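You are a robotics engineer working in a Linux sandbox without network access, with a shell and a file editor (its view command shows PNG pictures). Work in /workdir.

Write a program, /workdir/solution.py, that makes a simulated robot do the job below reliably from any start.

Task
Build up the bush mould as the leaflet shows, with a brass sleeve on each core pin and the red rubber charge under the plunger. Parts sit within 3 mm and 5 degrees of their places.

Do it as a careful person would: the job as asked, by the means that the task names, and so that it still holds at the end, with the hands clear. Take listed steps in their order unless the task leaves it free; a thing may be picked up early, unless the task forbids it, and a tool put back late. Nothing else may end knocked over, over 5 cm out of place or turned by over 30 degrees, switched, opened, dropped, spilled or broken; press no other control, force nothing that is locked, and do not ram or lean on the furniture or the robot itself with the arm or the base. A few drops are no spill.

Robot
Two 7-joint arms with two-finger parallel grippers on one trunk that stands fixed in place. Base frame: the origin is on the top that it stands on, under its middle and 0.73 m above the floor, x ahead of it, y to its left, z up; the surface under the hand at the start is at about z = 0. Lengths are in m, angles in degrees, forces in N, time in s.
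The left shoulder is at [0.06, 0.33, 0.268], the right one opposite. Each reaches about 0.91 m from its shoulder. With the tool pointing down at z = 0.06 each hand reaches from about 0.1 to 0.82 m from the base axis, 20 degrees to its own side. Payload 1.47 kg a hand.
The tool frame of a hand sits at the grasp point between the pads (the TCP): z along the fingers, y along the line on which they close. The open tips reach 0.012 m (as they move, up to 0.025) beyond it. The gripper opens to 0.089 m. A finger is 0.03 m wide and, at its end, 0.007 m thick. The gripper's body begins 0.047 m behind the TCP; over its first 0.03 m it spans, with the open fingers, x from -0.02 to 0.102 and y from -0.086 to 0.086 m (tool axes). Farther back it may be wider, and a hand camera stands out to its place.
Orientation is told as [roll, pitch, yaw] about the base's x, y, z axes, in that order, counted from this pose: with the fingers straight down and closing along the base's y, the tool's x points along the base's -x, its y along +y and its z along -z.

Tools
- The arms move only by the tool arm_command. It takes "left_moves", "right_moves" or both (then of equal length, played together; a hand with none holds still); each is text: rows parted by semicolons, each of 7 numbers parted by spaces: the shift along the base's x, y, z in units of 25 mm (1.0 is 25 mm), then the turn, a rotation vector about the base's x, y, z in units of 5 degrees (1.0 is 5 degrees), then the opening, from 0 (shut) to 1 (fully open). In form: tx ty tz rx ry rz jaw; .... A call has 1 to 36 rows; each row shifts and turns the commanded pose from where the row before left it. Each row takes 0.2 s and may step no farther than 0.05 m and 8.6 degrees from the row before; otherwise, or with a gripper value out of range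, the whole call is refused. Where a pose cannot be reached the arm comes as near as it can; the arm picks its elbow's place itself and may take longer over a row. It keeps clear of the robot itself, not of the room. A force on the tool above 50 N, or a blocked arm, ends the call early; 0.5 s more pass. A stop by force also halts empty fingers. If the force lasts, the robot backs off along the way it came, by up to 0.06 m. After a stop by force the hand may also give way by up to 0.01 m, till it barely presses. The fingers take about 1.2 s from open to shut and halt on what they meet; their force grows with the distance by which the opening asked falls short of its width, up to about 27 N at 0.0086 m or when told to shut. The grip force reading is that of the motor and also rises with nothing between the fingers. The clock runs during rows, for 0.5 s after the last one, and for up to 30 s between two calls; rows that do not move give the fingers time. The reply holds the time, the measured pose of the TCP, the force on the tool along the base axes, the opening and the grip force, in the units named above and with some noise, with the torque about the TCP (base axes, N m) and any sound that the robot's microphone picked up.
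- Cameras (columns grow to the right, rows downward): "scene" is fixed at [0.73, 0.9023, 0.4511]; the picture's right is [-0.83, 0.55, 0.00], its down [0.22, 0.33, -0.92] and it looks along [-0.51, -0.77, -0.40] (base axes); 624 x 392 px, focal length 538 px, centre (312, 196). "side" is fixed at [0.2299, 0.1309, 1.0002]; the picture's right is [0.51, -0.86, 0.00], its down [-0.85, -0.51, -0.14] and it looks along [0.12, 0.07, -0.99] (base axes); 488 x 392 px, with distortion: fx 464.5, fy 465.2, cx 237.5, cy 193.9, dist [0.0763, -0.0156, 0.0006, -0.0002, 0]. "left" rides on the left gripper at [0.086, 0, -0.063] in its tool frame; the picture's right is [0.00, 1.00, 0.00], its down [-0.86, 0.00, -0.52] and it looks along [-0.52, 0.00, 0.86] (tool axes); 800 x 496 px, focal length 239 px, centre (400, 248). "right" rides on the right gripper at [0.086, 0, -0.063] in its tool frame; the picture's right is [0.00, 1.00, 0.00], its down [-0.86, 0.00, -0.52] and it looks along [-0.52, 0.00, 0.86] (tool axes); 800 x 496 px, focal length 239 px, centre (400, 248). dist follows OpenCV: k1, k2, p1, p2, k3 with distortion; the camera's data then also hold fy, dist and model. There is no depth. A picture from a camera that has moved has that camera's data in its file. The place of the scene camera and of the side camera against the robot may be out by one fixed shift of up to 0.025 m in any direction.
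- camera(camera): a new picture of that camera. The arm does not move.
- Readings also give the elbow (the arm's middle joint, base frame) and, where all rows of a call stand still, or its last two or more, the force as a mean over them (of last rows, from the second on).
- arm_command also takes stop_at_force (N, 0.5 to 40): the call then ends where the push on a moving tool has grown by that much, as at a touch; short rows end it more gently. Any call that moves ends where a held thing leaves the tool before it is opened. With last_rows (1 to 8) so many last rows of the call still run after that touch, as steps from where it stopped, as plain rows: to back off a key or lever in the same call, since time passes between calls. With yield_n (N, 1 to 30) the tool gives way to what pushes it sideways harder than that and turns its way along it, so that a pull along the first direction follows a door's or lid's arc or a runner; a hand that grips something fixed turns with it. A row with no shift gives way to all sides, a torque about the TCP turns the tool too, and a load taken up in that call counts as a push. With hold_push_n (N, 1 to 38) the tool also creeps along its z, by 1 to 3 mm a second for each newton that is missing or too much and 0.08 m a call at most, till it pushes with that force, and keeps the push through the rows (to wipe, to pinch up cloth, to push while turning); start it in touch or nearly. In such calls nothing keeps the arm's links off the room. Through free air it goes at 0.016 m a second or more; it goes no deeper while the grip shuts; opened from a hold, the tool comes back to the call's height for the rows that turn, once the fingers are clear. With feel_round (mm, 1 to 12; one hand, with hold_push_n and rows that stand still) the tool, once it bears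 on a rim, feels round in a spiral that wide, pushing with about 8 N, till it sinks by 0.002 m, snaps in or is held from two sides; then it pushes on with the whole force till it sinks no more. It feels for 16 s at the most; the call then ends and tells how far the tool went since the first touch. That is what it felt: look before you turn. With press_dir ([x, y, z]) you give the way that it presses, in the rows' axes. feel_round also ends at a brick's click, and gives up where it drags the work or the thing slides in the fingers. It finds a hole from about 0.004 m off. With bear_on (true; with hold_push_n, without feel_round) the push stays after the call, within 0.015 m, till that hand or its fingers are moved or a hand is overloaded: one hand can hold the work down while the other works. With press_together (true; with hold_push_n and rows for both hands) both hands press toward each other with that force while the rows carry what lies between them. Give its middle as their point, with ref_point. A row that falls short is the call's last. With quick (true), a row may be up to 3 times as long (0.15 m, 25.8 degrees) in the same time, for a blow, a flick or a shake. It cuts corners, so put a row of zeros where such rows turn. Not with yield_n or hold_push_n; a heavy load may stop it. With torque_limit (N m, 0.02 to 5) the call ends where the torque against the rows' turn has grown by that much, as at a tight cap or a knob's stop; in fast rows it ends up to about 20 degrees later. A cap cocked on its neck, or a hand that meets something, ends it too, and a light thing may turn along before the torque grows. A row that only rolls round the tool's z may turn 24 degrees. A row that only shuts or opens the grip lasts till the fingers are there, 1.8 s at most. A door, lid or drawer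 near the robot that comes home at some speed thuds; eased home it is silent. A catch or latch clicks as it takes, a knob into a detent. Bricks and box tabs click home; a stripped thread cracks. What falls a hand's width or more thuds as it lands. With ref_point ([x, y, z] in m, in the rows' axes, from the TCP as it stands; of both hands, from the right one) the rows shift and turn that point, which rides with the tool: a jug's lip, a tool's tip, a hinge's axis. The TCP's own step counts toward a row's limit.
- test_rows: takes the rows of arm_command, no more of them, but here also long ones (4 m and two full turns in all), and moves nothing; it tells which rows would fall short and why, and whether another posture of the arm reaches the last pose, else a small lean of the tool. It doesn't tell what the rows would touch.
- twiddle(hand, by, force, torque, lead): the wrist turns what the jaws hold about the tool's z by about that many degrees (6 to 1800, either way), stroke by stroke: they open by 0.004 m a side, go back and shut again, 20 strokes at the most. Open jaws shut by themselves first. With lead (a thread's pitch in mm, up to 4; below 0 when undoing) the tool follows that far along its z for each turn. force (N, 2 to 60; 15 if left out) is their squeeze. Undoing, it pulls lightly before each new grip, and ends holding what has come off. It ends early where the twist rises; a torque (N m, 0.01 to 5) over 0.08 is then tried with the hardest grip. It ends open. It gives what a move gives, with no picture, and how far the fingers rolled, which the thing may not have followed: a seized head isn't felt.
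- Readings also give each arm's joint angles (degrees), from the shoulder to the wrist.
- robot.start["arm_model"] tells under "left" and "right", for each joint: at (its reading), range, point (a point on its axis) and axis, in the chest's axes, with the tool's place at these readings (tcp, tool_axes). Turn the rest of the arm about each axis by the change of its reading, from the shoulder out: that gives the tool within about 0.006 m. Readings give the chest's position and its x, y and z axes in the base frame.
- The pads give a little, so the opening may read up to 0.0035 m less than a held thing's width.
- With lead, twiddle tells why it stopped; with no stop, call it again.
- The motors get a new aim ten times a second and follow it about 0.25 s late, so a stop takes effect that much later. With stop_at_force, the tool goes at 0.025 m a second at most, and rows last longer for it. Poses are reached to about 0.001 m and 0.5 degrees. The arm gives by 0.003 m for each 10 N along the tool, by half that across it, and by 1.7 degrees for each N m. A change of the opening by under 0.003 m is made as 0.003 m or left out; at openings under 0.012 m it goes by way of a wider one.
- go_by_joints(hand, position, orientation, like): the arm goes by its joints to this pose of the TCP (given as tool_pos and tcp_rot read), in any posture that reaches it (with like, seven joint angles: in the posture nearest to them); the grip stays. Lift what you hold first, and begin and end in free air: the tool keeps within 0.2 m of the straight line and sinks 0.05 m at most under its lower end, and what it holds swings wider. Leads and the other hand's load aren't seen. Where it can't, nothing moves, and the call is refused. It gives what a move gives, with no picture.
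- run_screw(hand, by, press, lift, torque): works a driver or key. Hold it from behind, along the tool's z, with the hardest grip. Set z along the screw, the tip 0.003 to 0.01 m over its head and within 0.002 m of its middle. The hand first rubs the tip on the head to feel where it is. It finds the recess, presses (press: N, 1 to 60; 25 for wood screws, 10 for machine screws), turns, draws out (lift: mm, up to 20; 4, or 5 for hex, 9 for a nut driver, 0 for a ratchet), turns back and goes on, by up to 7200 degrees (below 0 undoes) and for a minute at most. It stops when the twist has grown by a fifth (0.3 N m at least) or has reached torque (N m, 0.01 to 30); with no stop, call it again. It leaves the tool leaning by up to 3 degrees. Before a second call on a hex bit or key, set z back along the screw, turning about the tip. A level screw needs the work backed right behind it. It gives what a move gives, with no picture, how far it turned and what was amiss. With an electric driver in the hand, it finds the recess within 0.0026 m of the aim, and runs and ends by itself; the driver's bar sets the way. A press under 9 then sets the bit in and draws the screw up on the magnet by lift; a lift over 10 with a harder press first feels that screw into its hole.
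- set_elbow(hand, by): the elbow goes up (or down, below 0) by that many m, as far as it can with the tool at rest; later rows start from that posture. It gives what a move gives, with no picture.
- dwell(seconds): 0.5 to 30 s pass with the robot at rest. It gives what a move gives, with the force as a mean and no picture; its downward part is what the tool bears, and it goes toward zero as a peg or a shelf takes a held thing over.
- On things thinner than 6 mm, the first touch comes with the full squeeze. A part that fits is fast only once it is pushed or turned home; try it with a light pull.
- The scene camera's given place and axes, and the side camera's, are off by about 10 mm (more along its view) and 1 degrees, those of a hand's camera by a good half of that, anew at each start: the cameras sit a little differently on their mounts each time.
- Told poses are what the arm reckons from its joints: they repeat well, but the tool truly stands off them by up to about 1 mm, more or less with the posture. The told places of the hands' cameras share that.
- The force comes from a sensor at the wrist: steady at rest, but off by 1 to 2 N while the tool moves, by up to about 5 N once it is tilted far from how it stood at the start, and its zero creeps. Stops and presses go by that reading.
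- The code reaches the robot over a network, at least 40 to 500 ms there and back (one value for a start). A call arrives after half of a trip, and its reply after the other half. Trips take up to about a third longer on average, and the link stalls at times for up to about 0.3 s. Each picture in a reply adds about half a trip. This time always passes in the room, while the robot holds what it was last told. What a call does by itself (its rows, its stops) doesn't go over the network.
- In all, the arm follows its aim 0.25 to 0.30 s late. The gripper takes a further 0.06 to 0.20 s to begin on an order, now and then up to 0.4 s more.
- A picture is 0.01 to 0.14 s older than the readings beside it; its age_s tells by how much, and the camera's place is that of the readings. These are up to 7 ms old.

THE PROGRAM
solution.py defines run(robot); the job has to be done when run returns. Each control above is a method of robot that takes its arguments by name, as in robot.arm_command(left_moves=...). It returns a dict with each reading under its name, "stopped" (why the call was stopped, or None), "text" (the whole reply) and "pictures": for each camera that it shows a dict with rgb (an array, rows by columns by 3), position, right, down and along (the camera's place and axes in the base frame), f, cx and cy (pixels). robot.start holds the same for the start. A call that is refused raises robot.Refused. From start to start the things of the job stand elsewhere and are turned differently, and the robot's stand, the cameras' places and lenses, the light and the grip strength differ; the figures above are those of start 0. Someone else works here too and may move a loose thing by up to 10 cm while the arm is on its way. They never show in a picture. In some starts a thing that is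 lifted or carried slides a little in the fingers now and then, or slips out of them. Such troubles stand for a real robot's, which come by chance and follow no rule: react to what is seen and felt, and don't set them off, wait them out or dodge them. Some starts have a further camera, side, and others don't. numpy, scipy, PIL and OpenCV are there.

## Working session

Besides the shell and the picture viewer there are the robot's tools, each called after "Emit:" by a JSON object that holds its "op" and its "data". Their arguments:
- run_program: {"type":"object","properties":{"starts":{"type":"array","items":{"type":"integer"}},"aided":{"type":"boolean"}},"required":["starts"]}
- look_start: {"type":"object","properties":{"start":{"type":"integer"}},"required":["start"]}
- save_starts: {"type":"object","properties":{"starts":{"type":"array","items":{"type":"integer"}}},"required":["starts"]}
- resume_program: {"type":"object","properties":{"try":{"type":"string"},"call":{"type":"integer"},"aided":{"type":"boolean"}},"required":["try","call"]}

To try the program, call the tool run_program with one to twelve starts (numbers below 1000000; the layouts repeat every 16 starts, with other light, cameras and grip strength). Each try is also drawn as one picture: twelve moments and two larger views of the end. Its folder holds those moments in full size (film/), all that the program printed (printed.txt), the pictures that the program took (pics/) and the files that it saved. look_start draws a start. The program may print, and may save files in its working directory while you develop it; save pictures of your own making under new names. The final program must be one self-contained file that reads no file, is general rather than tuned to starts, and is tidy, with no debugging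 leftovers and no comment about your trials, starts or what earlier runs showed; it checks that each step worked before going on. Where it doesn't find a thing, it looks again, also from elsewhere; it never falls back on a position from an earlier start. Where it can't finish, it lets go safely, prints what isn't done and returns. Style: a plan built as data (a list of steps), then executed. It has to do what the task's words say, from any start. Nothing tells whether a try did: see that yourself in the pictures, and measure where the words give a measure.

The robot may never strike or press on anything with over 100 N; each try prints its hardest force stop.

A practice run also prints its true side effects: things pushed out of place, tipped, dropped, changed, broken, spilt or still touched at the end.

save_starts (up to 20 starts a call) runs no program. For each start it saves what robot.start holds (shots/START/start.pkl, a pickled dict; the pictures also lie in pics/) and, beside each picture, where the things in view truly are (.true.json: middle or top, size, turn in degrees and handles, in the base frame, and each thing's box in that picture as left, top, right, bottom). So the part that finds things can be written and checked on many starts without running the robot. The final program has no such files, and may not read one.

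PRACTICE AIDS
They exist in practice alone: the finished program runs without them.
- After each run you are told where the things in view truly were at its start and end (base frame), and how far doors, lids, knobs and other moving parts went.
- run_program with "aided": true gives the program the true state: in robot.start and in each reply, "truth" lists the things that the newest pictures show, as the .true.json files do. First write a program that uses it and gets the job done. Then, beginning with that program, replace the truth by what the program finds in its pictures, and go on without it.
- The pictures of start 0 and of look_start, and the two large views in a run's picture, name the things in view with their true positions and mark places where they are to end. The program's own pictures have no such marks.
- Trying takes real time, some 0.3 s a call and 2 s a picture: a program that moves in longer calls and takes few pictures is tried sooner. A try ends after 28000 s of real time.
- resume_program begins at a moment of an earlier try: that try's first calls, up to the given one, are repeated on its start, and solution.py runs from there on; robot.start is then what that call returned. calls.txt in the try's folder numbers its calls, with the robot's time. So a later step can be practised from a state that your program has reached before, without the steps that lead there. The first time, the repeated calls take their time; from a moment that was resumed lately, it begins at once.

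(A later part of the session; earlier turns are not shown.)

Emit:
{"op": "run_program", "data": {"starts": [3008,3009,3010,3011,3012,3013,3014,3015]}}

```text
start 3008: the program ran to its end; ended at 961 s after 400 calls; force stops 0; side effects: none; picture: runs/049_start3008/film.png
truly, at the start (base frame, m): mould base middle [0.283, 0.317, 0.014], turned 66.0 degrees; core pin middle [0.287, 0.056, 0.026], turned 120.0 degrees; core pin middle [0.251, 0.035, 0.026], turned 120.0 degrees; core pin middle [0.214, 0.014, 0.026], turned 120.0 degrees; guide pin middle [0.298, 0.009, 0.036], turned 120.0 degrees; guide pin middle [0.249, -0.019, 0.036], turned 120.0 degrees; brass sleeve middle [0.433, 0.223, 0.013], turned 47.0 degrees; brass sleeve middle [0.104, 0.004, 0.013], turned -117.0 degrees; brass sleeve middle [0.299, 0.124, 0.013], turned -163.0 degrees; cavity plate middle [0.463, 0.334, 0.013], turned -135.0 degrees; transfer pot middle [0.587, 0.29, 0.012], turned -134.0 degrees; rubber charge middle [0.485, 0.152, 0.006], turned -135.0 degrees; mould plunger middle [0.399, 0.461, 0.014], turned -176.0 degrees; mould leaflet middle [0.564, -0.027, 0.133], turned -138.0 degrees; pin block middle [0.262, 0.015, 0.009], turned -150.0 degrees; rubber puck middle [0.548, 0.513, 0.006], turned 135.0 degrees
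truly, at the end (base frame, m): mould base middle [0.283, 0.317, 0.014], turned 66.0 degrees; core pin middle [0.27, 0.286, 0.032], turned -170.0 degrees; core pin middle [0.284, 0.317, 0.032], turned -147.0 degrees; core pin middle [0.297, 0.348, 0.032], turned -147.0 degrees; guide pin middle [0.256, 0.254, 0.042], turned 157.0 degrees; guide pin middle [0.312, 0.38, 0.042], turned 171.0 degrees; brass sleeve middle [0.27, 0.286, 0.041], turned 103.0 degrees; brass sleeve middle [0.297, 0.349, 0.041], turned -46.0 degrees; brass sleeve middle [0.284, 0.317, 0.041], turned -76.0 degrees; cavity plate middle [0.284, 0.317, 0.041], turned -114.0 degrees; transfer pot middle [0.284, 0.317, 0.066], turned 66.0 degrees; rubber charge middle [0.284, 0.317, 0.065], turned -114.0 degrees; mould plunger middle [0.285, 0.318, 0.084], turned 66.0 degrees
core pin 1: the part has slipped out of the fingers
transfer pot: the transfer pot isn't where it was
transfer pot: the part has slipped out of the fingers
plunger: the part has slipped out of the fingers
The mould is built.

start 3009: the program ran to its end; ended at 815 s after 367 calls; force stops 0; side effects: none; picture: runs/049_start3009/film.png
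truly, at the start (base frame, m): mould base middle [0.349, 0.196, 0.014], turned -141.0 degrees; core pin middle [0.199, 0.117, 0.026], turned 102.0 degrees; core pin middle [0.158, 0.108, 0.026], turned 102.0 degrees; core pin middle [0.117, 0.099, 0.026], turned 102.0 degrees; guide pin middle [0.195, 0.069, 0.036], turned 102.0 degrees; guide pin middle [0.14, 0.057, 0.036], turned 102.0 degrees; brass sleeve middle [0.287, 0.45, 0.013], turned -164.0 degrees; brass sleeve middle [0.48, 0.167, 0.013], turned -115.0 degrees; brass sleeve middle [0.203, 0.218, 0.013], turned 176.0 degrees; cavity plate middle [0.485, 0.332, 0.013], turned -117.0 degrees; transfer pot middle [0.587, 0.292, 0.012], turned -138.0 degrees; rubber charge middle [0.201, 0.342, 0.006], turned -99.0 degrees; mould plunger middle [0.444, 0.476, 0.014], turned 104.0 degrees; mould leaflet middle [0.547, 0.002, 0.133], turned -144.0 degrees; rubber puck middle [0.548, 0.513, 0.006], turned 135.0 degrees; rubber puck middle [0.59, 0.47, 0.006], turned 135.0 degrees
truly, at the end (base frame, m): mould base middle [0.349, 0.196, 0.014], turned -141.0 degrees; core pin middle [0.375, 0.217, 0.032], turned -172.0 degrees; guide pin middle [0.295, 0.153, 0.042], turned 116.0 degrees; guide pin middle [0.402, 0.239, 0.042], turned 159.0 degrees; brass sleeve middle [0.376, 0.217, 0.041], turned -166.0 degrees; brass sleeve middle [0.322, 0.175, 0.041], turned -61.0 degrees; brass sleeve middle [0.349, 0.196, 0.041], turned -105.0 degrees; cavity plate middle [0.348, 0.196, 0.041], turned -141.0 degrees; transfer pot middle [0.349, 0.196, 0.066], turned -141.0 degrees; rubber charge middle [0.35, 0.197, 0.065], turned -140.0 degrees; mould plunger middle [0.349, 0.197, 0.084], turned 39.0 degrees
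sleeve 3: the part has slipped out of the fingers
The mould is built.

start 3010: the program ran to its end; ended at 637 s after 227 calls; force stops 0; side effects: none; picture: runs/049_start3010/film.png
truly, at the start (base frame, m): mould base middle [0.264, 0.358, 0.014], turned -41.0 degrees; core pin middle [0.377, 0.167, 0.026], turned 123.0 degrees; core pin middle [0.342, 0.144, 0.026], turned 123.0 degrees; core pin middle [0.306, 0.121, 0.026], turned 123.0 degrees; guide pin middle [0.39, 0.121, 0.036], turned 123.0 degrees; guide pin middle [0.344, 0.091, 0.036], turned 123.0 degrees; brass sleeve middle [0.429, 0.068, 0.013], turned -139.0 degrees; brass sleeve middle [0.313, 0.242, 0.013], turned 69.0 degrees; brass sleeve middle [0.264, 0.034, 0.013], turned -171.0 degrees; cavity plate middle [0.525, 0.447, 0.013], turned -100.0 degrees; transfer pot middle [0.58, 0.275, 0.012], turned 74.0 degrees; rubber charge middle [0.71, 0.38, 0.006], turned 4.0 degrees; mould plunger middle [0.387, 0.528, 0.014], turned -16.0 degrees; pin block middle [0.354, 0.125, 0.009], turned -147.0 degrees; mould leaflet middle [0.631, 0.035, 0.133], turned -137.0 degrees; rubber puck middle [0.619, 0.583, 0.006], turned 135.0 degrees
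truly, at the end (base frame, m): mould base middle [0.264, 0.358, 0.014], turned -41.0 degrees; core pin middle [0.289, 0.336, 0.032], turned 170.0 degrees; core pin middle [0.355, 0.159, 0.023], turned 131.0 degrees; core pin middle [0.264, 0.358, 0.032], turned 168.0 degrees; guide pin middle [0.39, 0.121, 0.036], turned 124.0 degrees; guide pin middle [0.343, 0.091, 0.036], turned 124.0 degrees; brass sleeve middle [0.429, 0.068, 0.013], turned -139.0 degrees; brass sleeve middle [0.313, 0.242, 0.013], turned 69.0 degrees; brass sleeve middle [0.264, 0.034, 0.013], turned -171.0 degrees; cavity plate middle [0.525, 0.447, 0.013], turned -100.0 degrees; transfer pot middle [0.58, 0.275, 0.012], turned 74.0 degrees; rubber charge middle [0.71, 0.38, 0.006], turned 4.0 degrees; mould plunger middle [0.387, 0.528, 0.014], turned -16.0 degrees; pin block middle [0.354, 0.125, 0.009], turned -146.0 degrees; rubber puck middle [0.619, 0.583, 0.006], turned 135.0 degrees
core pin 2: the part has slipped out of the fingers
core pin 3: there is no free route
core pin 3: there is no free route
core pin 3: there is no free route
core pin 3: there is no free route
core pin 3: there is no free route
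core pin 3: there is no free route
core pin 3: there is no free route
core pin 3: there is no free route
core pin 3: there is no free route
core pin 3: there is no free route
core pin 3: there is no free route
core pin 3: there is no free route
withdrawing: there is no free route
Not done: core pin 3, sleeve 1, sleeve 2, sleeve 3, guide pin 1, guide pin 2, cavity plate, transfer pot, rubber charge, plunger

start 3011: the program ran to its end; ended at 887 s after 384 calls; force stops 0; side effects: none; picture: runs/049_start3011/film.png
truly, at the start (base frame, m): mould base middle [0.482, 0.206, 0.014], turned -140.0 degrees; core pin middle [0.417, 0.063, 0.026], turned 86.0 degrees; core pin middle [0.375, 0.066, 0.026], turned 86.0 degrees; core pin middle [0.333, 0.069, 0.026], turned 86.0 degrees; guide pin middle [0.4, 0.018, 0.036], turned 86.0 degrees; guide pin middle [0.344, 0.022, 0.036], turned 86.0 degrees; brass sleeve middle [0.355, 0.134, 0.013], turned -12.0 degrees; brass sleeve middle [0.226, 0.074, 0.013], turned -95.0 degrees; brass sleeve middle [0.292, 0.154, 0.013], turned -74.0 degrees; cavity plate middle [0.67, 0.201, 0.013], turned -93.0 degrees; transfer pot middle [0.618, -0.097, 0.012], turned -5.0 degrees; rubber charge middle [0.475, -0.062, 0.006], turned 140.0 degrees; mould plunger middle [0.546, 0.041, 0.014], turned -1.0 degrees; pin block middle [0.374, 0.043, 0.009], turned 176.0 degrees; mould leaflet middle [0.59, -0.279, 0.133], turned -179.0 degrees
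truly, at the end (base frame, m): mould base middle [0.482, 0.206, 0.014], turned -140.0 degrees; core pin middle [0.456, 0.185, 0.032], turned 141.0 degrees; core pin middle [0.482, 0.206, 0.032], turned 128.0 degrees; core pin middle [0.509, 0.228, 0.032], turned 143.0 degrees; guide pin middle [0.429, 0.162, 0.042], turned 99.0 degrees; guide pin middle [0.536, 0.249, 0.042], turned 149.0 degrees; brass sleeve middle [0.456, 0.185, 0.041], turned 62.0 degrees; brass sleeve middle [0.509, 0.228, 0.041], turned -148.0 degrees; brass sleeve middle [0.483, 0.206, 0.041], turned -21.0 degrees; cavity plate middle [0.482, 0.205, 0.041], turned 39.0 degrees; transfer pot middle [0.483, 0.205, 0.066], turned 40.0 degrees; rubber charge middle [0.484, 0.206, 0.065], turned -141.0 degrees; mould plunger middle [0.483, 0.205, 0.084], turned 40.0 degrees; mould leaflet middle [0.59, -0.279, 0.133], turned -179.0 degrees
sleeve 2: the brass sleeve isn't where it was
sleeve 3: the part has slipped out of the fingers
rubber charge: the part has slipped out of the fingers
The mould is built.

start 3012: the program ran to its end; ended at 576 s after 318 calls; force stops 0; side effects: none; picture: runs/049_start3012/film.png
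truly, at the start (base frame, m): mould base middle [0.255, 0.27, 0.014], turned 2.0 degrees; core pin middle [0.392, 0.206, 0.026], turned 125.0 degrees; core pin middle [0.358, 0.182, 0.026], turned 125.0 degrees; core pin middle [0.324, 0.158, 0.026], turned 125.0 degrees; guide pin middle [0.407, 0.16, 0.036], turned 125.0 degrees; guide pin middle [0.361, 0.128, 0.036], turned 125.0 degrees; brass sleeve middle [0.382, 0.458, 0.013], turned -141.0 degrees; brass sleeve middle [0.529, 0.311, 0.013], turned -57.0 degrees; brass sleeve middle [0.334, 0.408, 0.013], turned 176.0 degrees; cavity plate middle [0.47, 0.367, 0.013], turned -144.0 degrees; transfer pot middle [0.608, 0.3, 0.012], turned 47.0 degrees; rubber charge middle [0.529, 0.175, 0.006], turned -171.0 degrees; mould plunger middle [0.487, 0.578, 0.014], turned 170.0 degrees; pin block middle [0.371, 0.163, 0.009], turned -145.0 degrees; mould leaflet middle [0.658, 0.063, 0.133], turned -140.0 degrees; rubber puck middle [0.619, 0.583, 0.006], turned 135.0 degrees
truly, at the end (base frame, m): mould base middle [0.255, 0.27, 0.014], turned 2.0 degrees; core pin middle [0.289, 0.271, 0.032], turned 138.0 degrees; core pin middle [0.255, 0.27, 0.032], turned 150.0 degrees; core pin middle [0.221, 0.269, 0.032], turned 137.0 degrees; guide pin middle [0.323, 0.273, 0.042], turned 137.0 degrees; guide pin middle [0.186, 0.267, 0.042], turned 138.0 degrees; brass sleeve middle [0.255, 0.27, 0.041], turned -156.0 degrees; brass sleeve middle [0.289, 0.271, 0.041], turned -39.0 degrees; brass sleeve middle [0.221, 0.269, 0.041], turned 160.0 degrees; cavity plate middle [0.254, 0.27, 0.041], turned -178.0 degrees; transfer pot middle [0.255, 0.27, 0.066], turned 2.0 degrees; rubber charge middle [0.255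, 0.27, 0.065], turned -178.0 degrees; mould plunger middle [0.255, 0.27, 0.084], turned -178.0 degrees
The mould is built.

start 3013: the program ran to its end; ended at 686 s after 358 calls; force stops 0; side effects: none; picture: runs/049_start3013/film.png
truly, at the start (base frame, m): mould base middle [0.59, 0.115, 0.014], turned 9.0 degrees; core pin middle [0.286, 0.027, 0.026], turned 115.0 degrees; core pin middle [0.248, 0.009, 0.026], turned 115.0 degrees; core pin middle [0.209, -0.009, 0.026], turned 115.0 degrees; guide pin middle [0.292, -0.021, 0.036], turned 115.0 degrees; guide pin middle [0.241, -0.044, 0.036], turned 115.0 degrees; brass sleeve middle [0.214, 0.187, 0.013], turned 106.0 degrees; brass sleeve middle [0.334, -0.139, 0.013], turned -67.0 degrees; brass sleeve middle [0.528, 0.209, 0.013], turned 169.0 degrees; cavity plate middle [0.444, -0.027, 0.013], turned 18.0 degrees; transfer pot middle [0.733, -0.064, 0.012], turned -85.0 degrees; rubber charge middle [0.401, 0.095, 0.006], turned -58.0 degrees; mould plunger middle [0.611, -0.012, 0.014], turned 44.0 degrees; pin block middle [0.257, -0.012, 0.009], turned -155.0 degrees; mould leaflet middle [0.574, -0.274, 0.133], turned 177.0 degrees
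truly, at the end (base frame, m): mould base middle [0.591, 0.115, 0.014], turned 9.0 degrees; core pin middle [0.557, 0.11, 0.032], turned 145.0 degrees; core pin middle [0.591, 0.115, 0.032], turned 156.0 degrees; core pin middle [0.624, 0.121, 0.032], turned 161.0 degrees; guide pin middle [0.523, 0.104, 0.042], turned 159.0 degrees; guide pin middle [0.659, 0.126, 0.042], turned 167.0 degrees; brass sleeve middle [0.625, 0.121, 0.041], turned 154.0 degrees; brass sleeve middle [0.591, 0.115, 0.041], turned -43.0 degrees; brass sleeve middle [0.558, 0.109, 0.041], turned -166.0 degrees; cavity plate middle [0.591, 0.115, 0.041], turned 9.0 degrees; transfer pot middle [0.592, 0.115, 0.066], turned -171.0 degrees; rubber charge middle [0.592, 0.115, 0.065], turned -171.0 degrees; mould plunger middle [0.592, 0.115, 0.084], turned 9.0 degrees; mould leaflet middle [0.574, -0.274, 0.133], turned 177.0 degrees
sleeve 3: the part has slipped out of the fingers
The mould is built.

start 3014: the program ran to its end; ended at 745 s after 334 calls; force stops 0; side effects: none; picture: runs/049_start3014/film.png
truly, at the start (base frame, m): mould base middle [0.579, 0.043, 0.014], turned 89.0 degrees; core pin middle [0.405, 0.08, 0.026], turned 103.0 degrees; core pin middle [0.364, 0.071, 0.026], turned 103.0 degrees; core pin middle [0.323, 0.062, 0.026], turned 103.0 degrees; guide pin middle [0.402, 0.032, 0.036], turned 103.0 degrees; guide pin middle [0.347, 0.02, 0.036], turned 103.0 degrees; brass sleeve middle [0.589, -0.089, 0.013], turned 141.0 degrees; brass sleeve middle [0.479, -0.053, 0.013], turned -138.0 degrees; brass sleeve middle [0.334, 0.138, 0.013], turned -31.0 degrees; cavity plate middle [0.736, 0.078, 0.013], turned 175.0 degrees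; transfer pot middle [0.748, -0.027, 0.012], turned 168.0 degrees; rubber charge middle [0.712, 0.273, 0.006], turned -107.0 degrees; mould plunger middle [0.57, 0.251, 0.014], turned 26.0 degrees; pin block middle [0.369, 0.048, 0.009], turned -167.0 degrees; mould leaflet middle [0.673, -0.22, 0.133], turned -178.0 degrees
truly, at the end (base frame, m): mould base middle [0.579, 0.043, 0.014], turned 89.0 degrees; core pin middle [0.578, 0.008, 0.032], turned 134.0 degrees; core pin middle [0.579, 0.042, 0.032], turned 74.0 degrees; core pin middle [0.579, 0.076, 0.032], turned 89.0 degrees; guide pin middle [0.578, -0.026, 0.042], turned 133.0 degrees; guide pin middle [0.579, 0.112, 0.042], turned 147.0 degrees; brass sleeve middle [0.578, 0.008, 0.041], turned 6.0 degrees; brass sleeve middle [0.579, 0.042, 0.041], turned 176.0 degrees; brass sleeve middle [0.579, 0.076, 0.041], turned -78.0 degrees; cavity plate middle [0.579, 0.043, 0.041], turned 89.0 degrees; transfer pot middle [0.579, 0.042, 0.066], turned 89.0 degrees; rubber charge middle [0.58, 0.042, 0.065], turned 89.0 degrees; mould plunger middle [0.579, 0.042, 0.084], turned -91.0 degrees
sleeve 3: the brass sleeve isn't where it was
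The mould is built.

start 3015: the program ran to its end; ended at 778 s after 359 calls; force stops 0; side effects: none; picture: runs/049_start3015/film.png
truly, at the start (base frame, m): mould base middle [0.509, -0.027, 0.014], turned 99.0 degrees; core pin middle [0.407, -0.043, 0.026], turned 93.0 degrees; core pin middle [0.365, -0.046, 0.026], turned 93.0 degrees; core pin middle [0.323, -0.048, 0.026], turned 93.0 degrees; guide pin middle [0.396, -0.09, 0.036], turned 93.0 degrees; guide pin middle [0.34, -0.093, 0.036], turned 93.0 degrees; brass sleeve middle [0.633, -0.1, 0.013], turned 68.0 degrees; brass sleeve middle [0.328, 0.083, 0.013], turned -50.0 degrees; brass sleeve middle [0.429, 0.116, 0.013], turned 17.0 degrees; cavity plate middle [0.73, 0.029, 0.013], turned -174.0 degrees; transfer pot middle [0.771, -0.065, 0.012], turned 179.0 degrees; rubber charge middle [0.582, 0.237, 0.006], turned -157.0 degrees; mould plunger middle [0.665, 0.13, 0.014], turned 30.0 degrees; mould leaflet middle [0.64, -0.27, 0.133], turned 178.0 degrees; pin block middle [0.366, -0.069, 0.009], turned -177.0 degrees
truly, at the end (base frame, m): mould base middle [0.509, -0.027, 0.014], turned 99.0 degrees; core pin middle [0.514, -0.061, 0.032], turned 128.0 degrees; core pin middle [0.509, -0.027, 0.032], turned 87.0 degrees; core pin middle [0.503, 0.006, 0.032], turned 96.0 degrees; guide pin middle [0.519, -0.096, 0.042], turned 98.0 degrees; guide pin middle [0.498, 0.041, 0.042], turned 142.0 degrees; brass sleeve middle [0.514, -0.061, 0.041], turned 17.0 degrees; brass sleeve middle [0.503, 0.006, 0.041], turned -89.0 degrees; brass sleeve middle [0.509, -0.028, 0.041], turned -34.0 degrees; cavity plate middle [0.508, -0.028, 0.041], turned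 99.0 degrees; transfer pot middle [0.508, -0.028, 0.066], turned -81.0 degrees; rubber charge middle [0.509, -0.028, 0.065], turned 99.0 degrees; mould plunger middle [0.508, -0.028, 0.084], turned -81.0 degrees
plunger: the plunger isn't where it was
The mould is built.
```

View /workdir/runs/049_start3010/film.png

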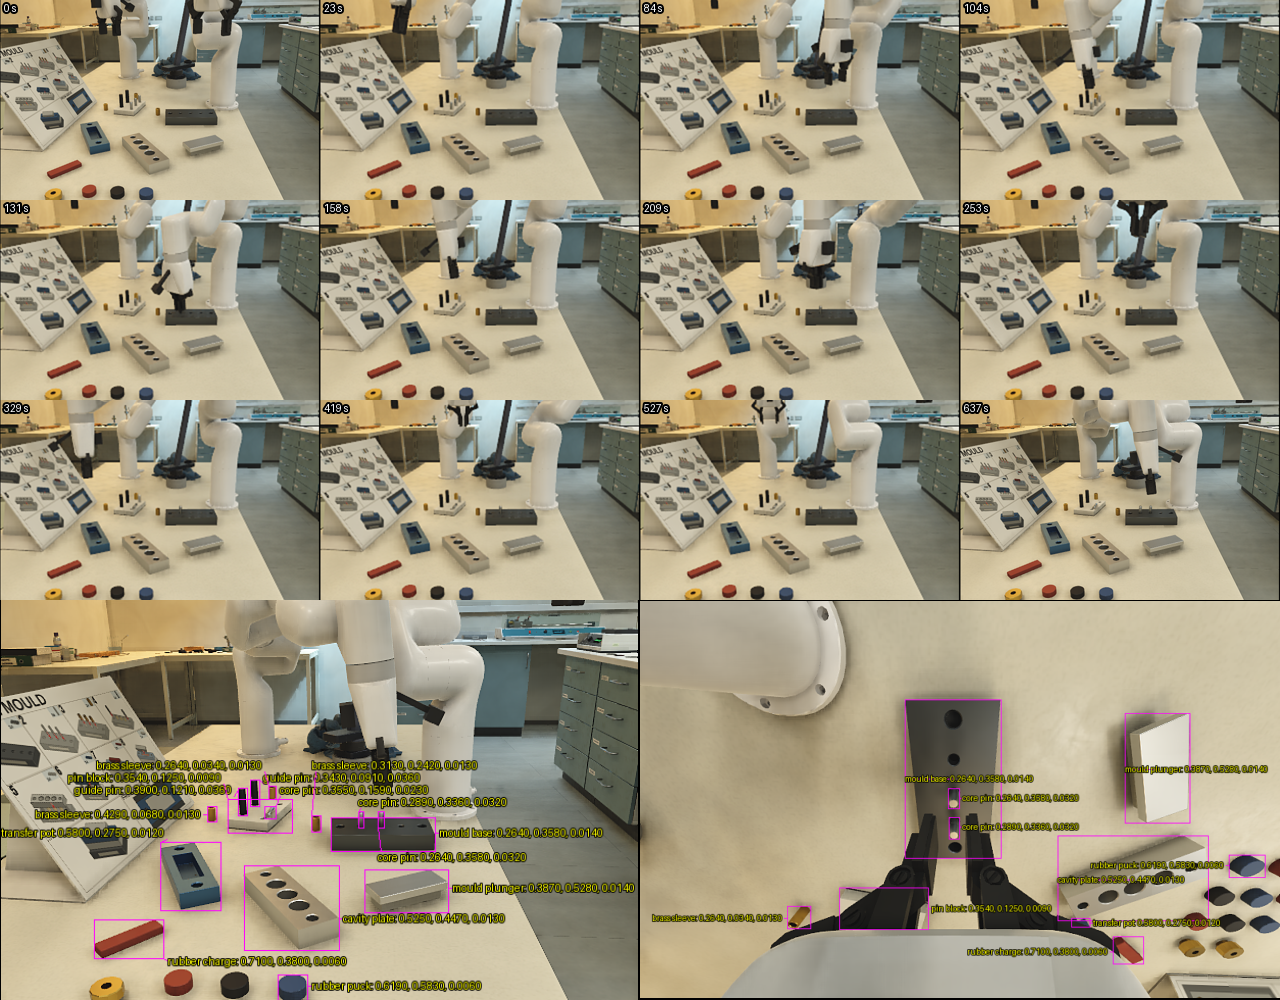

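```bash
cd /workdir && cat runs/049_start3010/printed.txt | head -60; cut -c1-260 runs/049_start3010/calls.txt | tail -150; ls src; cat build.sh
```

```text
core pin 2: the part has slipped out of the fingers
core pin 3: there is no free route
core pin 3: there is no free route
core pin 3: there is no free route
core pin 3: there is no free route
core pin 3: there is no free route
core pin 3: there is no free route
core pin 3: there is no free route
core pin 3: there is no free route
core pin 3: there is no free route
core pin 3: there is no free route
core pin 3: there is no free route
core pin 3: there is no free route
withdrawing: there is no free route
Not done: core pin 3, sleeve 1, sleeve 2, sleeve 3, guide pin 1, guide pin 2, cavity plate, transfer pot, rubber charge, plunger
78 188.2 s arm_command
79 188.4 s camera
80 192.2 s arm_command
81 192.3 s camera
82 198.6 s arm_command
83 198.8 s camera
84 204.9 s arm_command
85 205.1 s camera
86 208.9 s arm_command
87 209.1 s camera
88 210.5 s set_elbow
89 216.7 s arm_command
90 216.8 s camera
91 225.4 s arm_command
92 225.5 s camera
93 226.7 s set_elbow
94 230.8 s arm_command
95 230.9 s camera
96 232.6 s set_elbow
97 239.1 s arm_command
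98 239.3 s camera
99 245.4 s arm_command
100 245.5 s camera
101 248.5 s arm_command
102 248.7 s camera
103 251.6 s arm_command
104 251.7 s camera
105 253.0 s set_elbow
106 256.4 s arm_command
107 256.5 s camera
108 259.9 s arm_command
109 260.1 s camera
110 264.1 s arm_command
111 264.3 s camera
112 267.5 s arm_command
113 267.6 s camera
114 274.2 s arm_command
115 274.4 s camera
116 277.6 s arm_command
117 277.7 s camera
118 311.5 s arm_command
119 311.7 s camera
120 315.5 s arm_command
121 315.7 s camera
122 321.9 s arm_command
123 322.1 s camera
124 328.6 s arm_command
125 328.9 s camera
126 332.7 s arm_command
127 332.8 s camera
128 339.1 s arm_command
129 339.2 s camera
130 345.9 s arm_command
131 346.1 s camera
132 350.1 s arm_command
133 350.3 s camera
134 352.2 s set_elbow
135 358.7 s arm_command
136 358.8 s camera
137 363.8 s set_elbow
138 370.1 s arm_command
139 370.3 s camera
140 372.9 s arm_command
141 373.1 s camera
142 375.7 s arm_command
143 375.8 s camera
144 378.5 s arm_command
145 378.6 s camera
146 382.0 s arm_command
147 382.2 s camera
148 385.0 s arm_command
149 385.2 s camera
150 388.0 s arm_command
151 388.1 s camera
152 419.4 s set_elbow
153 427.4 s arm_command
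154 427.6 s camera
155 435.9 s arm_command
156 437.7 s arm_command
157 437.8 s camera
158 447.7 s arm_command
159 449.4 s arm_command
160 449.5 s camera
161 457.8 s arm_command
162 459.5 s arm_command
163 459.6 s camera
164 469.5 s arm_command
165 471.1 s arm_command
166 471.3 s camera
167 479.6 s arm_command
168 481.2 s arm_command
169 481.4 s camera
170 490.1 s arm_command
171 497.5 s arm_command
172 497.7 s camera
173 499.0 s set_elbow
174 507.0 s arm_command
175 507.9 s arm_command
176 508.1 s camera
177 510.9 s set_elbow
178 513.0 s arm_command
179 516.3 s arm_command
180 519.1 s go_by_joints
181 522.6 s arm_command
182 522.8 s camera
183 527.1 s arm_command
184 527.2 s camera
185 529.8 s arm_command
186 530.0 s camera
187 532.6 s arm_command
188 532.7 s camera
189 534.0 s set_elbow
190 536.6 s arm_command
191 536.7 s camera
192 538.3 s set_elbow
193 542.4 s arm_command
194 542.6 s camera
195 545.4 s arm_command
196 545.5 s camera
197 548.4 s arm_command
198 548.5 s camera
199 581.9 s arm_command
200 582.0 s camera
201 583.5 s set_elbow
202 587.3 s arm_command
203 587.4 s camera
204 593.7 s arm_command
205 593.9 s camera
206 599.5 s arm_command
207 602.5 s arm_command
208 602.6 s camera
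209 605.4 s arm_command
210 605.6 s camera
211 607.5 s arm_command
212 610.6 s arm_command
213 610.7 s camera
214 612.8 s arm_command
215 615.7 s arm_command
216 615.9 s camera
217 619.1 s arm_command
218 619.3 s camera
219 623.0 s arm_command
220 623.1 s camera
221 625.3 s arm_command
222 629.7 s arm_command
223 629.8 s camera
224 631.6 s arm_command
225 634.5 s arm_command
226 634.7 s camera
227 636.7 s arm_command
a_geometry.py
b_shapes.py
c_steps.py
d_arm.py
e_sight.py
f_search.py
g_plan.py
h_bench.py
i_hands.py
j_job.py
z_dev.py
#!/bin/bash
# ./build.sh [final]
cd /workdir
if [ "$1" = final ]; then cat src/[a-y]_*.py | grep -v '#DEV' > solution.py; else cat src/[a-z]_*.py > solution.py; fi
python -m py_compile solution.py && wc -l solution.py
```

```bash
cd /workdir && wc -l src/*.py && cat src/g_plan.py
```

```text
   100 src/a_geometry.py
   223 src/b_shapes.py
    40 src/c_steps.py
   226 src/d_arm.py
   203 src/e_sight.py
   202 src/f_search.py
   282 src/g_plan.py
   177 src/h_bench.py
   204 src/i_hands.py
   380 src/j_job.py
    78 src/z_dev.py
  2115 total
# ---------------------------------------------------------------------------------------------------
# Planning: room for the hand, grips and routes
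# ---------------------------------------------------------------------------------------------------

TRAVEL_HEIGHT = 0.098  # what hangs lowest from a hand passes over every pin at this height
UPRIGHT_RISE = 0.032   # so far up a hand always goes straight, to get off pins and out of holes
PAD_DEPTH = 0.008      # from the finger tips to the middle of what they hold
GRAZING = 0.0012       # how close the tips come to the face that a rod lies on


def balls(points, radius):
    return np.c_[points, np.full(len(points), radius)]


def trunk_balls(arms):
    """The arms' columns and the mast between them."""
    mast = [balls(spaced((0, 0, 0), (0, 0, 0.06), 0.01), 0.049),
            balls(spaced((-0.09, 0, 0.098), (0.058, 0, 0.098), 0.01), 0.032),
            balls(spaced((0, 0, 0.11), (-0.2, 0, 0.76), 0.02), 0.035)]
    return np.vstack(mast + [balls(spaced((*arm.shoulder[:2], 0), arm.shoulder, 0.015), 0.068) for arm in arms])


class Room:
    """What one arm has to keep clear of while the other one is parked."""

    def __init__(self, arm, arms, things):
        self.arm = arm
        bulky = [trunk_balls(arms)]
        for other in arms:
            if other is not arm:
                there = distance(other.tool, other.parked) < 0.02
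                centres, radii = other.links(other.angles if there else other.postures(other.parked)[0])
                bulky += [np.c_[centres[0], radii + 0.02], balls([other.shoulder], 0.14),
                          balls(apply(other.parked, [(0, 0, -0.02), (0.03, 0, -0.1)]), 0.11)]
        bulky += [balls(thing.skin(), 0.008) for thing in things if thing.shape is LEAFLET]
        self.bulky = np.vstack(bulky)
        self.all = np.vstack(bulky + [balls(thing.skin(), 0) for thing in things if thing.shape is not LEAFLET])

    def around(self, frame, boxes):
        """The least gap between some boxes in a frame and anything in the room, up to 3 cm."""
        low, high = np.array(boxes).transpose(1, 0, 2)
        local = (self.all[:, :3] - frame[:3, 3]) @ frame[:3, :3]
        reach = self.all[:, 3:] + 0.03
        near = ((local > low.min(0) - reach) & (local < high.max(0) + reach)).all(1)
        outside = np.maximum(np.maximum(low[:, None] - local[near], local[near] - high[:, None]), 0)
        return (np.linalg.norm(outside, axis=2) - self.all[near, 3]).min(initial=0.03)

    def hand_gap(self, tool, opening):
        over_bench = apply(tool, HAND_CORNERS)[:, 2].min()
        return min(over_bench, self.around(tool, finger_boxes(opening) + HAND_BOXES))

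    def load_gap(self, shape, frame):
        return self.around(frame, [((-shape.length / 2, -shape.width / 2, 0),
                                    (shape.length / 2, shape.width / 2, shape.height))])

    def arm_gap(self, angles):
        """The least gap around the wrist and forearm of a posture."""
        centres, radii = self.arm.links(angles)
        beyond = np.linalg.norm(centres[0] - self.arm.shoulder, axis=1) > 0.22
        apart = np.linalg.norm(centres[0][beyond, None] - self.bulky[:, :3], axis=2)
        return min((apart - radii[beyond, None] - self.bulky[:, 3]).min(), (centres[0, :, 2] - radii).min())

    def gap(self, tools, opening):
        """The least gap around the arm and its load over some tool poses; negative if one is out of reach."""
        postures, reached = self.arm.postures(tools)
        if not reached.all():
            return -1.0
        gaps = [min(self.hand_gap(tool, opening), self.arm_gap(angles)) for tool, angles in zip(tools, postures)]
        if self.arm.held:
            gaps += [self.load_gap(self.arm.held.shape, tool @ self.arm.hold) for tool in tools]
        return min(gaps)

    def way_up(self, tool, opening, height, upright=UPRIGHT_RISE):
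        """Poses that lead up by a height, and the hand's least gap; where it is tight they back out along the tool."""
        rises, ways = np.linspace(0, height, int(height / 0.015) + 2)[1:], []
        for drift in (np.zeros(2), tool[:2, 2] / min(tool[2, 2], -0.7)):
            way = [shifted(tool, *drift * max(rise - upright, 0), rise) for rise in rises]
            ways.append((way, min(self.hand_gap(stop, opening) for stop in way)))
            if ways[-1][1] > min(0.005, self.hand_gap(tool, opening) - MM):
                break
        return max(ways, key=lambda way: way[1])

    def route(self, goal, opening):
        """A free path from the tool's pose to a goal, swinging about the shoulder; None if there is none."""
        arm = self.arm
        start, end = arm.to_polar(arm.tool), arm.to_polar(goal)
        needed = min(0.012, self.gap([goal], opening) - MM, max(self.gap([arm.tool], opening), 0) - MM)
        if needed < -MM:
            return None
        for rise, (inner, outer) in itertools.product((0, 0.05, 0.12, 0.2, 0.28), ((0, 1), (0.3, 0.55), (0.3, 0.36))):
            stops = [start, start.copy(), end.copy(), end]
            for stop in stops[1:3]:
                stop[1] = np.clip(stop[1], inner, outer)
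                stop[2] = max(stop[2], min(start[2], end[2]) + rise)
            path = []
            for a, b in zip(stops, stops[1:]):
                change = np.abs(b - a)
                count = max(np.hypot(np.radians(change[0]) * max(a[1], b[1]), np.hypot(*change[1:3])) / 0.03,
                            (abs((b - a)[0] + (b - a)[3]) + change[4:].sum()) / 7.5)
                path += [arm.from_polar(*stop) for stop in np.linspace(a, b, int(np.ceil(count)) + 1)[1:]]
            path = path or [goal]
            if self.gap(path[:-1] or path, opening) >= needed:
                return path
        return None


def pad_frame(shape):
    """The middle of the pads in the tool frame, when they hold a shape."""
    return pose(z=tip_reach(shape.width) - PAD_DEPTH)


def pads_over_tips(slant):
    """How high the middle of the pads is over their lowest corner when the tool slants."""
    return PAD_DEPTH * np.cos(np.radians(slant)) + 0.015 * abs(np.sin(np.radians(slant)))


def lowest_tip(tool, opening):
    return apply(tool, np.vstack([corners(*box) for box in finger_boxes(opening)[::4]]))[:, 2].min()


def raised(tool, height):
    """The tool moved straight up or down till its open finger tips are at a height."""
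    return shifted(tool, z=height - lowest_tip(tool, 0.02))


def turns_of(shape):
    """The turns about the upright that leave a thing looking the same."""
    return [pose(yaw=yaw) for yaw in (range(0, 360, 15) if shape.radius else (0, 180))]


@dataclass
class Grip:
    pads: np.ndarray         # the middle of the pads in the thing's frame, with the tool's axes
    span: float              # how wide the thing is between the fingers
    margin: float            # the room on each side of it as they come down
    cost: float
    skew: float = 0.0        # a sideways lean at the pick only, for the farthest reach
    arm: Arm = None
    turn: np.ndarray = None  # which way round the thing is taken

    @property
    def opening(self):
        return min(self.span + 2 * self.margin, FULL_OPENING)

    def pick_tool(self, thing):
        return thing.pose @ self.turn @ self.pads @ pose(roll=self.skew) @ inverse(pad_frame(thing.shape))

    def hold(self, thing, tool):
        """The thing's pose in the tool frame once the fingers have shut at a pose and drawn it between them."""
        off = inverse(thing.pose @ self.turn @ self.pads) @ tool @ pad_frame(thing.shape)
        pitch = np.degrees(np.arctan2(off[0, 2], off[2, 2]))
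        return pad_frame(thing.shape) @ inverse(self.pads @ pose(off[0, 3], 0, off[2, 3], pitch=pitch))


def bearing_offset(shape, tips, lean):
    """How far aside of their middle leaning pads bear on a flat part."""
    pad = apply(pose(z=tips + pads_over_tips(lean), pitch=lean), np.mgrid[-15:16, 0:1, -8:30].reshape(3, -1).T * MM)
    return 0.0 if shape.radius else pad[pad[:, 2] < shape.height, 0].mean()


def upright_grips(shape, tip_heights, centred=False, skews=(0,)):
    """Grips from above on a standing part, with the pads bearing on its middle or beside it."""
    offsets = (0,) if shape.radius or centred else (0, -0.012, 0.012, -0.024, 0.024)
    grips = []
    for (rank, tips), lean in itertools.product(enumerate(tip_heights), (0, 7, -7, 14, -14, 21, -21, 28, -28)):
        pads = pose(-bearing_offset(shape, tips, lean), 0, tips + pads_over_tips(lean), pitch=lean) @ DOWN
        for offset, margin, skew in itertools.product(offsets, (0.007, 0.0035), skews):
            cost = 0.8 * rank + (lean / 16) ** 2 + (offset / 0.014) ** 2 + 0.6 * (margin < 0.005) + (skew / 9) ** 2
            if not (skew and (offset or rank or margin < 0.005)):
                grips.append(Grip(shifted(pads, offset), shape.width, margin, cost, skew))
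    return grips


def lying_grips(shape):
    """Slanting grips by the pads' corners, which let a lying rod be stood up."""
    grips = []
    for margin, side, lean, along in itertools.product((0.013, 0.008, 0.004), (1, -1), (30, 38, 45, 52, 60),
                                                       (0, 0.012, -0.012)):
        over = GRAZING + pads_over_tips(90 - lean) - shape.radius
        tips = max(shape.height / 2 - 0.016, 0.002) + along
        pads = pose(side * over, 0, tips + pads_over_tips(lean), pitch=side * lean) @ DOWN
        hand = apply(pads @ inverse(pad_frame(shape)), HAND_CORNERS)
        if 0.002 <= tips <= max(shape.height - 0.024, 0.002) and hand[:, 2].min() > 0.007:
            cost = 100 * (0.013 - margin) + ((lean - 38) / 15) ** 2 + 50 * abs(along)
            grips.append(Grip(pads, shape.width, margin, cost))
    return grips


def scooping_grips(shape):
    """Grips from above at any angle to a lying rod, which only get it out of a corner."""
    grips = []
    for margin, angle, lean, aside in itertools.product((0.008, 0.003), range(0, 180, 15), (0, 15, -15, 30, -30),
                                                        (0, 0.007, -0.007, 0.014, -0.014)):
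        across, along = np.abs([np.cos(np.radians(angle)), np.sin(np.radians(angle))])
        if abs(aside + 0.015 * np.sign(lean)) < 0.016:
            pads = pose(shape.radius - GRAZING - pads_over_tips(lean), 0, shape.height / 2, pitch=90)
            span = across * shape.width + along * shape.height
            cost = 100 * (0.008 - margin + abs(aside)) + along + 2 * across * along + (lean / 20) ** 2
            grips.append(Grip(pads @ pose(yaw=angle) @ pose(aside, pitch=lean), span, margin, cost))
    return grips


def upending_grips(shape):
    """Grips on the head of a part that is upside down; those that slant enough let it be stood on its end."""
    grips = []
    for margin, side, slant in itertools.product((0.008, 0.004), (1, -1), (50, 42, 25, 0)):
        pads = pose(-side * 0.012, 0, shape.height - GRAZING - pads_over_tips(slant), pitch=side * slant)
        grips.append(Grip(pads, shape.width, margin, 100 * (0.008 - margin) + abs(slant - 44) / 5))
    return grips


def best_pose(room, tools, width, opening, clear_height, bound, upright=np.inf):
    """Of some tool poses, the one that is best reached from above and has most room: (cost, index)."""
    above = [shifted(tool, z=clear_height) for tool in tools]
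    postures, reached = room.arm.postures(tools + above)
    elbow, wrist = postures[:len(tools), 3], postures[:len(tools), 6]
    strain = 0.4 * (wrist / 180) ** 2 + 0.5 * ramp(elbow, 55, 36) + 0.5 * ramp(elbow, 172, 179)
    for tried in room.arm.tried:
        strain += [float(distance(tool, tried) < 0.015 and angle_between(tool, tried) < 20) for tool in tools]
    best = bound, None
    for index in sorted(np.flatnonzero(reached.reshape(2, -1).all(0)), key=lambda index: strain[index]):
        tool = tools[index]
        if strain[index] >= best[0]:
            break
        gap = min(room.hand_gap(tool, opening), room.hand_gap(tool, width) + MM)
        if gap > MM and lowest_tip(tool, width) > 0:
            gap = min(gap, room.arm_gap(postures[index]), room.arm_gap(postures[len(tools) + index]),
                      room.way_up(tool, opening, clear_height, upright)[1])
            cost = strain[index] + 4 * ramp(gap, 0.008, 0) ** 2
            if gap > MM and cost < best[0]:
                best = cost, index
    return best


def best_place(room, shape, tool, target, floor, bound=20.0):
    """Which way round a thing, held by a tool pose in its frame, is best set at a target: (cost, turn)."""
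    turns, clear_height = turns_of(shape), max(TRAVEL_HEIGHT - target[2, 3], 0.04)
    places = [target @ turn @ tool for turn in turns]
    places = [shifted(place, z=max(0, floor + 0.005 - lowest_tip(place, shape.width))) for place in places]
    cost, index = best_pose(room, places, shape.width, shape.width + 0.008, clear_height, bound)
    return cost, None if index is None else turns[index]


def plan_grip(rooms, thing, grips, target=None, floor=0.0):
    """The easiest of some grips that takes a thing and, if there is a target, sets it there above a floor."""
    shape, turns, best = thing.shape, turns_of(thing.shape), None
    clear_height = max(TRAVEL_HEIGHT - thing.bottom, 0.04)
    if not thing.upright:
        turns = [end @ pose(yaw=yaw) for end in (pose(), pose(z=shape.height, roll=180)) for yaw in (0, 180)]
    options = [(arm_cost + grip.cost, room, grip) for room, arm_cost in rooms for grip in grips]
    for cost, room, grip in sorted(options, key=lambda option: option[0]):
        bound = (best.cost if best else 20.0) - cost
        if bound <= 0:
            break
        picks = [replace(grip, turn=turn).pick_tool(thing) for turn in turns]
        pick_cost, pick = best_pose(room, picks, shape.width, grip.opening, clear_height, bound, UPRIGHT_RISE)
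        place_cost, turn = 0.0, pose()
        if pick is not None and target is not None:
            tool = grip.pads @ inverse(pad_frame(shape))
            place_cost, turn = best_place(room, shape, tool, target, floor, bound - pick_cost)
        if pick is not None and turn is not None:
            best = replace(grip, cost=cost + pick_cost + place_cost, arm=room.arm, turn=turns[pick])
    return best


def plan_slide(rooms, thing, target, floor=0.0):
    """An arm and its tool's path that slide a flat part to a target, with the shut finger tips on its top."""
    shape, lies = thing.shape, pose(*thing.middle[:2], thing.bottom, heading(thing.pose))
    way, sunk = inverse(lies) @ target, max(floor + 0.003 - thing.top, 0)
    stops = [lies @ pose(*share * way[:2, 3], 0, share * wrap(heading(way), 180))
             for share in np.linspace(0, 1, 5 + 4 * int(distance(lies, target) / 0.016))]
    leads = (0,) if sunk else (0.32, 0.43) if shape.holes else (0, 0.32, 0.43)  # in lengths from its middle
    for lead, lean, (room, _), yaw in itertools.product(leads, (0, 14, -14, 28, -28, 42, -42), rooms,
                                                        range(0, 360, 180 if sunk else 30)):
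        tips = pose(np.copysign(lead * shape.length, way[0, 3]), 0, shape.height, yaw, lean) @ DOWN
        path = [stop @ tips @ pose(0.015 * np.sign(lean), 0, -tip_reach(0)) for stop in stops]
        if (room.gap([shifted(tool, z=sunk) for tool in path[::4]], 0) > 0.002
                and room.route(raised(path[0], TRAVEL_HEIGHT), 0)):
            return room.arm, path
    return None
```

```bash
cd /workdir && cat src/d_arm.py
```

```text
# ---------------------------------------------------------------------------------------------------
# The arms
# ---------------------------------------------------------------------------------------------------

FULL_OPENING = 0.0887
ROW_SHIFT, ROW_TURN, ROWS_A_CALL = 0.025, 5.0, 36
JOINT_LOW = np.array([-165, -105, -165, 36, -120, 8, -166])
JOINT_HIGH = np.array([165, 105, 165, 179, 120, 165, 166])
FACING_IN = pose(yaw=180) @ DOWN
PARKED = {"left": (65, 0.30, 0.40), "right": (-15, 0.26, 0.40)}  # bearing, radius and height about the shoulder


def tip_reach(opening):
    """How far the finger tips stand beyond the TCP; they swing on 55 mm links."""
    return -0.0297 + np.sqrt(0.055 ** 2 - (opening / 2 - 0.009) ** 2)


def finger_boxes(opening):
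    """Both fingers with their links, as boxes (low, high) in the tool frame."""
    tip, inner = tip_reach(opening), opening / 2
    outer = min(inner + 0.05, 0.087)
    one = [((-0.015, inner, tip - 0.012), (0.015, inner + 0.007, tip)),
           ((-0.015, inner, tip - 0.046), (0.015, inner + 0.014, tip - 0.012)),
           ((-0.014, inner, tip - 0.056), (0.014, inner + 0.026, tip - 0.040)),
           ((-0.014, inner, -0.090), (0.014, outer, tip - 0.056))]
    return one + [((lo[0], -hi[1], lo[2]), (hi[0], -lo[1], hi[2])) for lo, hi in one]


PALM_BOX = ((-0.028, -0.054, -0.090), (0.028, 0.054, -0.045))
HAND_BOXES = [PALM_BOX,
              ((-0.039, -0.055, -0.175), (0.039, 0.055, -0.085)),
              ((-0.058, -0.019, -0.125), (-0.025, 0.019, -0.073)),
              ((0.035, -0.016, -0.125), (0.108, 0.016, -0.056))]
HAND_CORNERS = np.vstack([corners(*box) for box in HAND_BOXES])


def camera_pose(picture):
    out = np.eye(4)
    out[:3, :3] = Rotation.from_matrix(np.c_[picture["right"], picture["down"], picture["along"]]).as_matrix()
    out[:3, 3] = picture["position"]
    return out


class Arm:
    """One arm: its kinematics, its newest readings and its moves."""

    def __init__(self, robot, name):
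        self.robot, self.name = robot, name
        model, chest = robot.start["arm_model"][name], np.array(robot.start["chest position"])
        self.model_angles = np.array(model["at"])
        self.points = np.array(model["point"]) + chest
        self.axes = unit(np.array(model["axis"]))
        self.model_tool = np.eye(4)
        self.model_tool[:3, :3] = Rotation.from_matrix(np.array(model["tool_axes"]).T).as_matrix()
        self.model_tool[:3, 3] = np.array(model["tcp"]) + chest
        self.shoulder = self.points[0]
        self.side = np.sign(self.shoulder[1])
        self.parked = self.from_polar(*PARKED[name])
        self.jaw = 1.0
        self.read(robot.start)
        self.mount = inverse(self.tool) @ camera_pose(robot.start["pictures"][name])  # the camera in the tool frame
        self.calibrated = False
        self.fell_short = False
        self.tried = []        # tool poses that were aimed at in this step; a retry prefers others
        self.held = None       # the thing in the fingers
        self.hold = None       # its pose in the tool frame, as last seen
        self.firm_hold = None  # and as it was gripped, or after it last slid

    @property
    def load(self):
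        """The held thing where it now is."""
        return self.held and Thing(self.held.shape, self.tool @ self.hold)

    @property
    def grips(self):
        """Whether the held thing keeps the fingers apart."""
        return self.opening > self.held.shape.width - 0.0045

    @property
    def twisted(self):
        """Whether the arm has wound itself far out of its elbow-up posture."""
        return np.abs(self.angles - self.postures(self.tool)[0][0])[2::2].max() > 75

    def read(self, reply):
        roll, pitch, yaw = reply[self.name + "_tcp_rot"]
        self.tool = pose(*reply[self.name + "_tool_pos"], yaw, pitch, roll) @ DOWN
        self.angles = np.array(reply[self.name + "_joint angles"])
        self.force = np.array(reply[self.name + "_ft_force"])  #DEV
        self.opening = reply[self.name + "_gripper_width"]
        self.squeeze = reply[self.name + "_grasp_force"]  #DEV
        log_reply(self, reply)  #DEV
        return reply["stopped"]

    def order(self, control, **arguments):
        """Calls one of the robot's controls; gives the reason if it was stopped or refused."""
        try:
            return self.read(control(**arguments))
        except self.robot.Refused as refusal:
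            log("REFUSED", refusal)  #DEV
            return f"refused: {refusal}"

    def forward(self, angles):
        """Tool poses, joint points and joint axes for a batch of postures."""
        turns = np.radians(np.atleast_2d(angles) - self.model_angles)
        rotation, shift = np.tile(np.eye(3), (len(turns), 1, 1)), np.zeros((len(turns), 3))
        points, axes = [], []
        for point, axis, turn in zip(self.points, self.axes, turns.T):
            points.append(rotation @ point + shift)
            axes.append(rotation @ axis)
            rotation = rotation @ Rotation.from_rotvec(turn[:, None] * axis).as_matrix()
            shift = points[-1] - rotation @ point
        tools = np.tile(np.eye(4), (len(turns), 1, 1))
        tools[:, :3, :3] = rotation @ self.model_tool[:3, :3]
        tools[:, :3, 3] = rotation @ self.model_tool[:3, 3] + shift
        return tools, np.stack(points, 1), np.stack(axes, 1)

    def postures(self, tools):
        """Elbow-up postures for a batch of tool poses, and which of them are within reach and limits."""
        tools = np.array(tools).reshape(-1, 4, 4)
        out = tools[:, :3, 3] - 0.25 * tools[:, :3, 2] - self.shoulder
        bearing = np.degrees(np.arctan2(out[:, 1], out[:, 0]))
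        spin = wrap(np.degrees(np.arctan2(-tools[:, 0, 1], tools[:, 1, 1])) - bearing - 180)
        angles = np.tile([0.0, 0.0, 0.0, 130.0, 0.0, 55.0, 0.0], (len(tools), 1))
        angles[:, 0], angles[:, 6] = self.axes[0, 2] * bearing, -self.axes[0, 2] * spin
        moving = np.array([1, 1, 0, 1, 1, 1, 1])
        for _ in range(22):
            now, points, axes = self.forward(angles)
            turn = Rotation.from_matrix(tools[:, :3, :3] @ now[:, :3, :3].transpose(0, 2, 1)).as_rotvec()
            error = np.c_[tools[:, :3, 3] - now[:, :3, 3], 0.3 * turn]
            if np.abs(error).max() < 1e-4:
                break
            rates = np.concatenate([np.cross(axes, now[:, None, :3, 3] - points), 0.3 * axes], 2) * moving[:, None]
            damped = rates.transpose(0, 2, 1) @ rates + 5e-5 * np.eye(6)
            step = (rates @ np.linalg.solve(damped, error[..., None]))[..., 0]
            angles += np.degrees(step * np.minimum(1, 0.4 / (np.abs(step).max(1, keepdims=True) + 1e-9)))
        angles[:, 6] = wrap(angles[:, 6])
        within = ((angles > JOINT_LOW) & (angles < JOINT_HIGH)).all(1)
        return angles, within & (np.linalg.norm(error, axis=1) < 0.5 * MM)

    def links(self, angles):
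        """Balls (centres, radii) that cover the arm from its upper arm to its flange."""
        tools, points, _ = self.forward(angles)
        flange = tools[:, :3, 3] - 0.18 * tools[:, :3, 2]
        limbs = [(points[:, 1], points[:, 3], 0.075), (points[:, 3], points[:, 5], 0.068),
                 (points[:, 6] - 0.1 * tools[:, :3, 2], flange, 0.045)]
        shares = np.linspace(0, 1, 8)[1:]
        centres = [a + share * (b - a) for a, b, _ in limbs for share in shares]
        return np.stack(centres, 1), np.repeat([limb[2] for limb in limbs], len(shares))

    def to_polar(self, tool):
        """A tool pose as bearing, radius, height, spin, pitch and roll about the shoulder."""
        x, y = tool[:2, 3] - self.shoulder[:2]
        bearing = np.degrees(np.arctan2(y, x))
        local = (pose(yaw=-bearing) @ tool @ inverse(FACING_IN))[:3, :3]
        return np.r_[bearing, np.hypot(x, y), tool[2, 3], Rotation.from_matrix(local).as_euler("ZYX", degrees=True)]

    def from_polar(self, bearing, radius, z, spin=0.0, pitch=0.0, roll=0.0):
        return pose(*self.shoulder[:2], yaw=bearing) @ pose(radius, 0, z, spin, pitch, roll) @ FACING_IN

    def rows(self, path):
        """The rows that lead from the present pose through the poses of a path."""
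        rows, last = [], self.tool
        for tool in path:
            shift = (tool[:3, 3] - last[:3, 3]) / ROW_SHIFT
            turn = Rotation.from_matrix(tool[:3, :3] @ last[:3, :3].T).as_rotvec(degrees=True) / ROW_TURN
            count = int(max(np.linalg.norm(shift) / 1.9, np.linalg.norm(turn) / 1.65)) + 1
            rows += [" ".join(f"{value:.4f}" for value in [*shift / count, *turn / count, self.jaw])] * count
            last = tool
        return rows

    def follow(self, path, **options):
        """Moves through the poses of a path; gives the reason if it was stopped."""
        rows = self.rows(path + [path[-1]] * 2)
        for first in range(0, len(rows), ROWS_A_CALL):
            moves = {self.name + "_moves": ";".join(rows[first:first + ROWS_A_CALL])}
            stopped = self.order(self.robot.arm_command, **moves, **options)
            if stopped:
                return stopped
        return None

    def straight(self, goal, step=0.02, **options):
        """Moves along a straight line, by about a step each row."""
        turn = Rotation.from_matrix(goal[:3, :3] @ self.tool[:3, :3].T).as_rotvec()
        shift = goal[:3, 3] - self.tool[:3, 3]
        count = int(max(np.linalg.norm(shift) / step, np.degrees(np.linalg.norm(turn)) / 5)) + 1
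        path = []
        for share in np.arange(1, count + 1) / count:
            tool = twist(np.r_[0, 0, 0, share * turn]) @ self.tool
            tool[:3, 3] = self.tool[:3, 3] + share * shift
            path.append(tool)
        return self.follow(path, **options)

    def by_joints(self, goal):
        """Goes to a pose in the elbow-up posture; gives the reason if the robot finds no way."""
        angles, _ = self.postures(goal)
        turn = Rotation.from_matrix((goal @ DOWN)[:3, :3]).as_euler("xyz", degrees=True)
        return self.order(self.robot.go_by_joints, hand=self.name, position=goal[:3, 3].tolist(),
                          orientation=turn.tolist(), like=angles[0].tolist())

    def lift_elbow(self):
        """Brings the elbow back up if it has swung aside."""
        if abs(self.angles[2]) > 25:
            log("elbow")  #DEV
            self.order(self.robot.set_elbow, hand=self.name, by=0.1)

    def unwind(self):
        """Takes the hand high and near the shoulder, and there, or else parked, into the elbow-up posture."""
        log("UNWIND", self.angles.round().tolist())  #DEV
        bearing, radius, _, *turn = self.to_polar(self.tool)
        high = bearing, np.clip(radius, 0.25, 0.35), 0.42
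        if not (self.straight(shifted(self.tool, z=0.1)) or self.straight(self.from_polar(*high, *turn))):
            if self.by_joints(self.from_polar(*high)):
                self.by_joints(self.parked)

    def set_opening(self, opening):
        self.jaw = float(np.clip(opening / FULL_OPENING, 0, 1))
        self.follow([self.tool])

    def release(self):
        self.held = None
        self.set_opening(self.opening + 0.009)

    def look(self):
        return View(self.robot.camera(camera=self.name)["pictures"][self.name], self)
```

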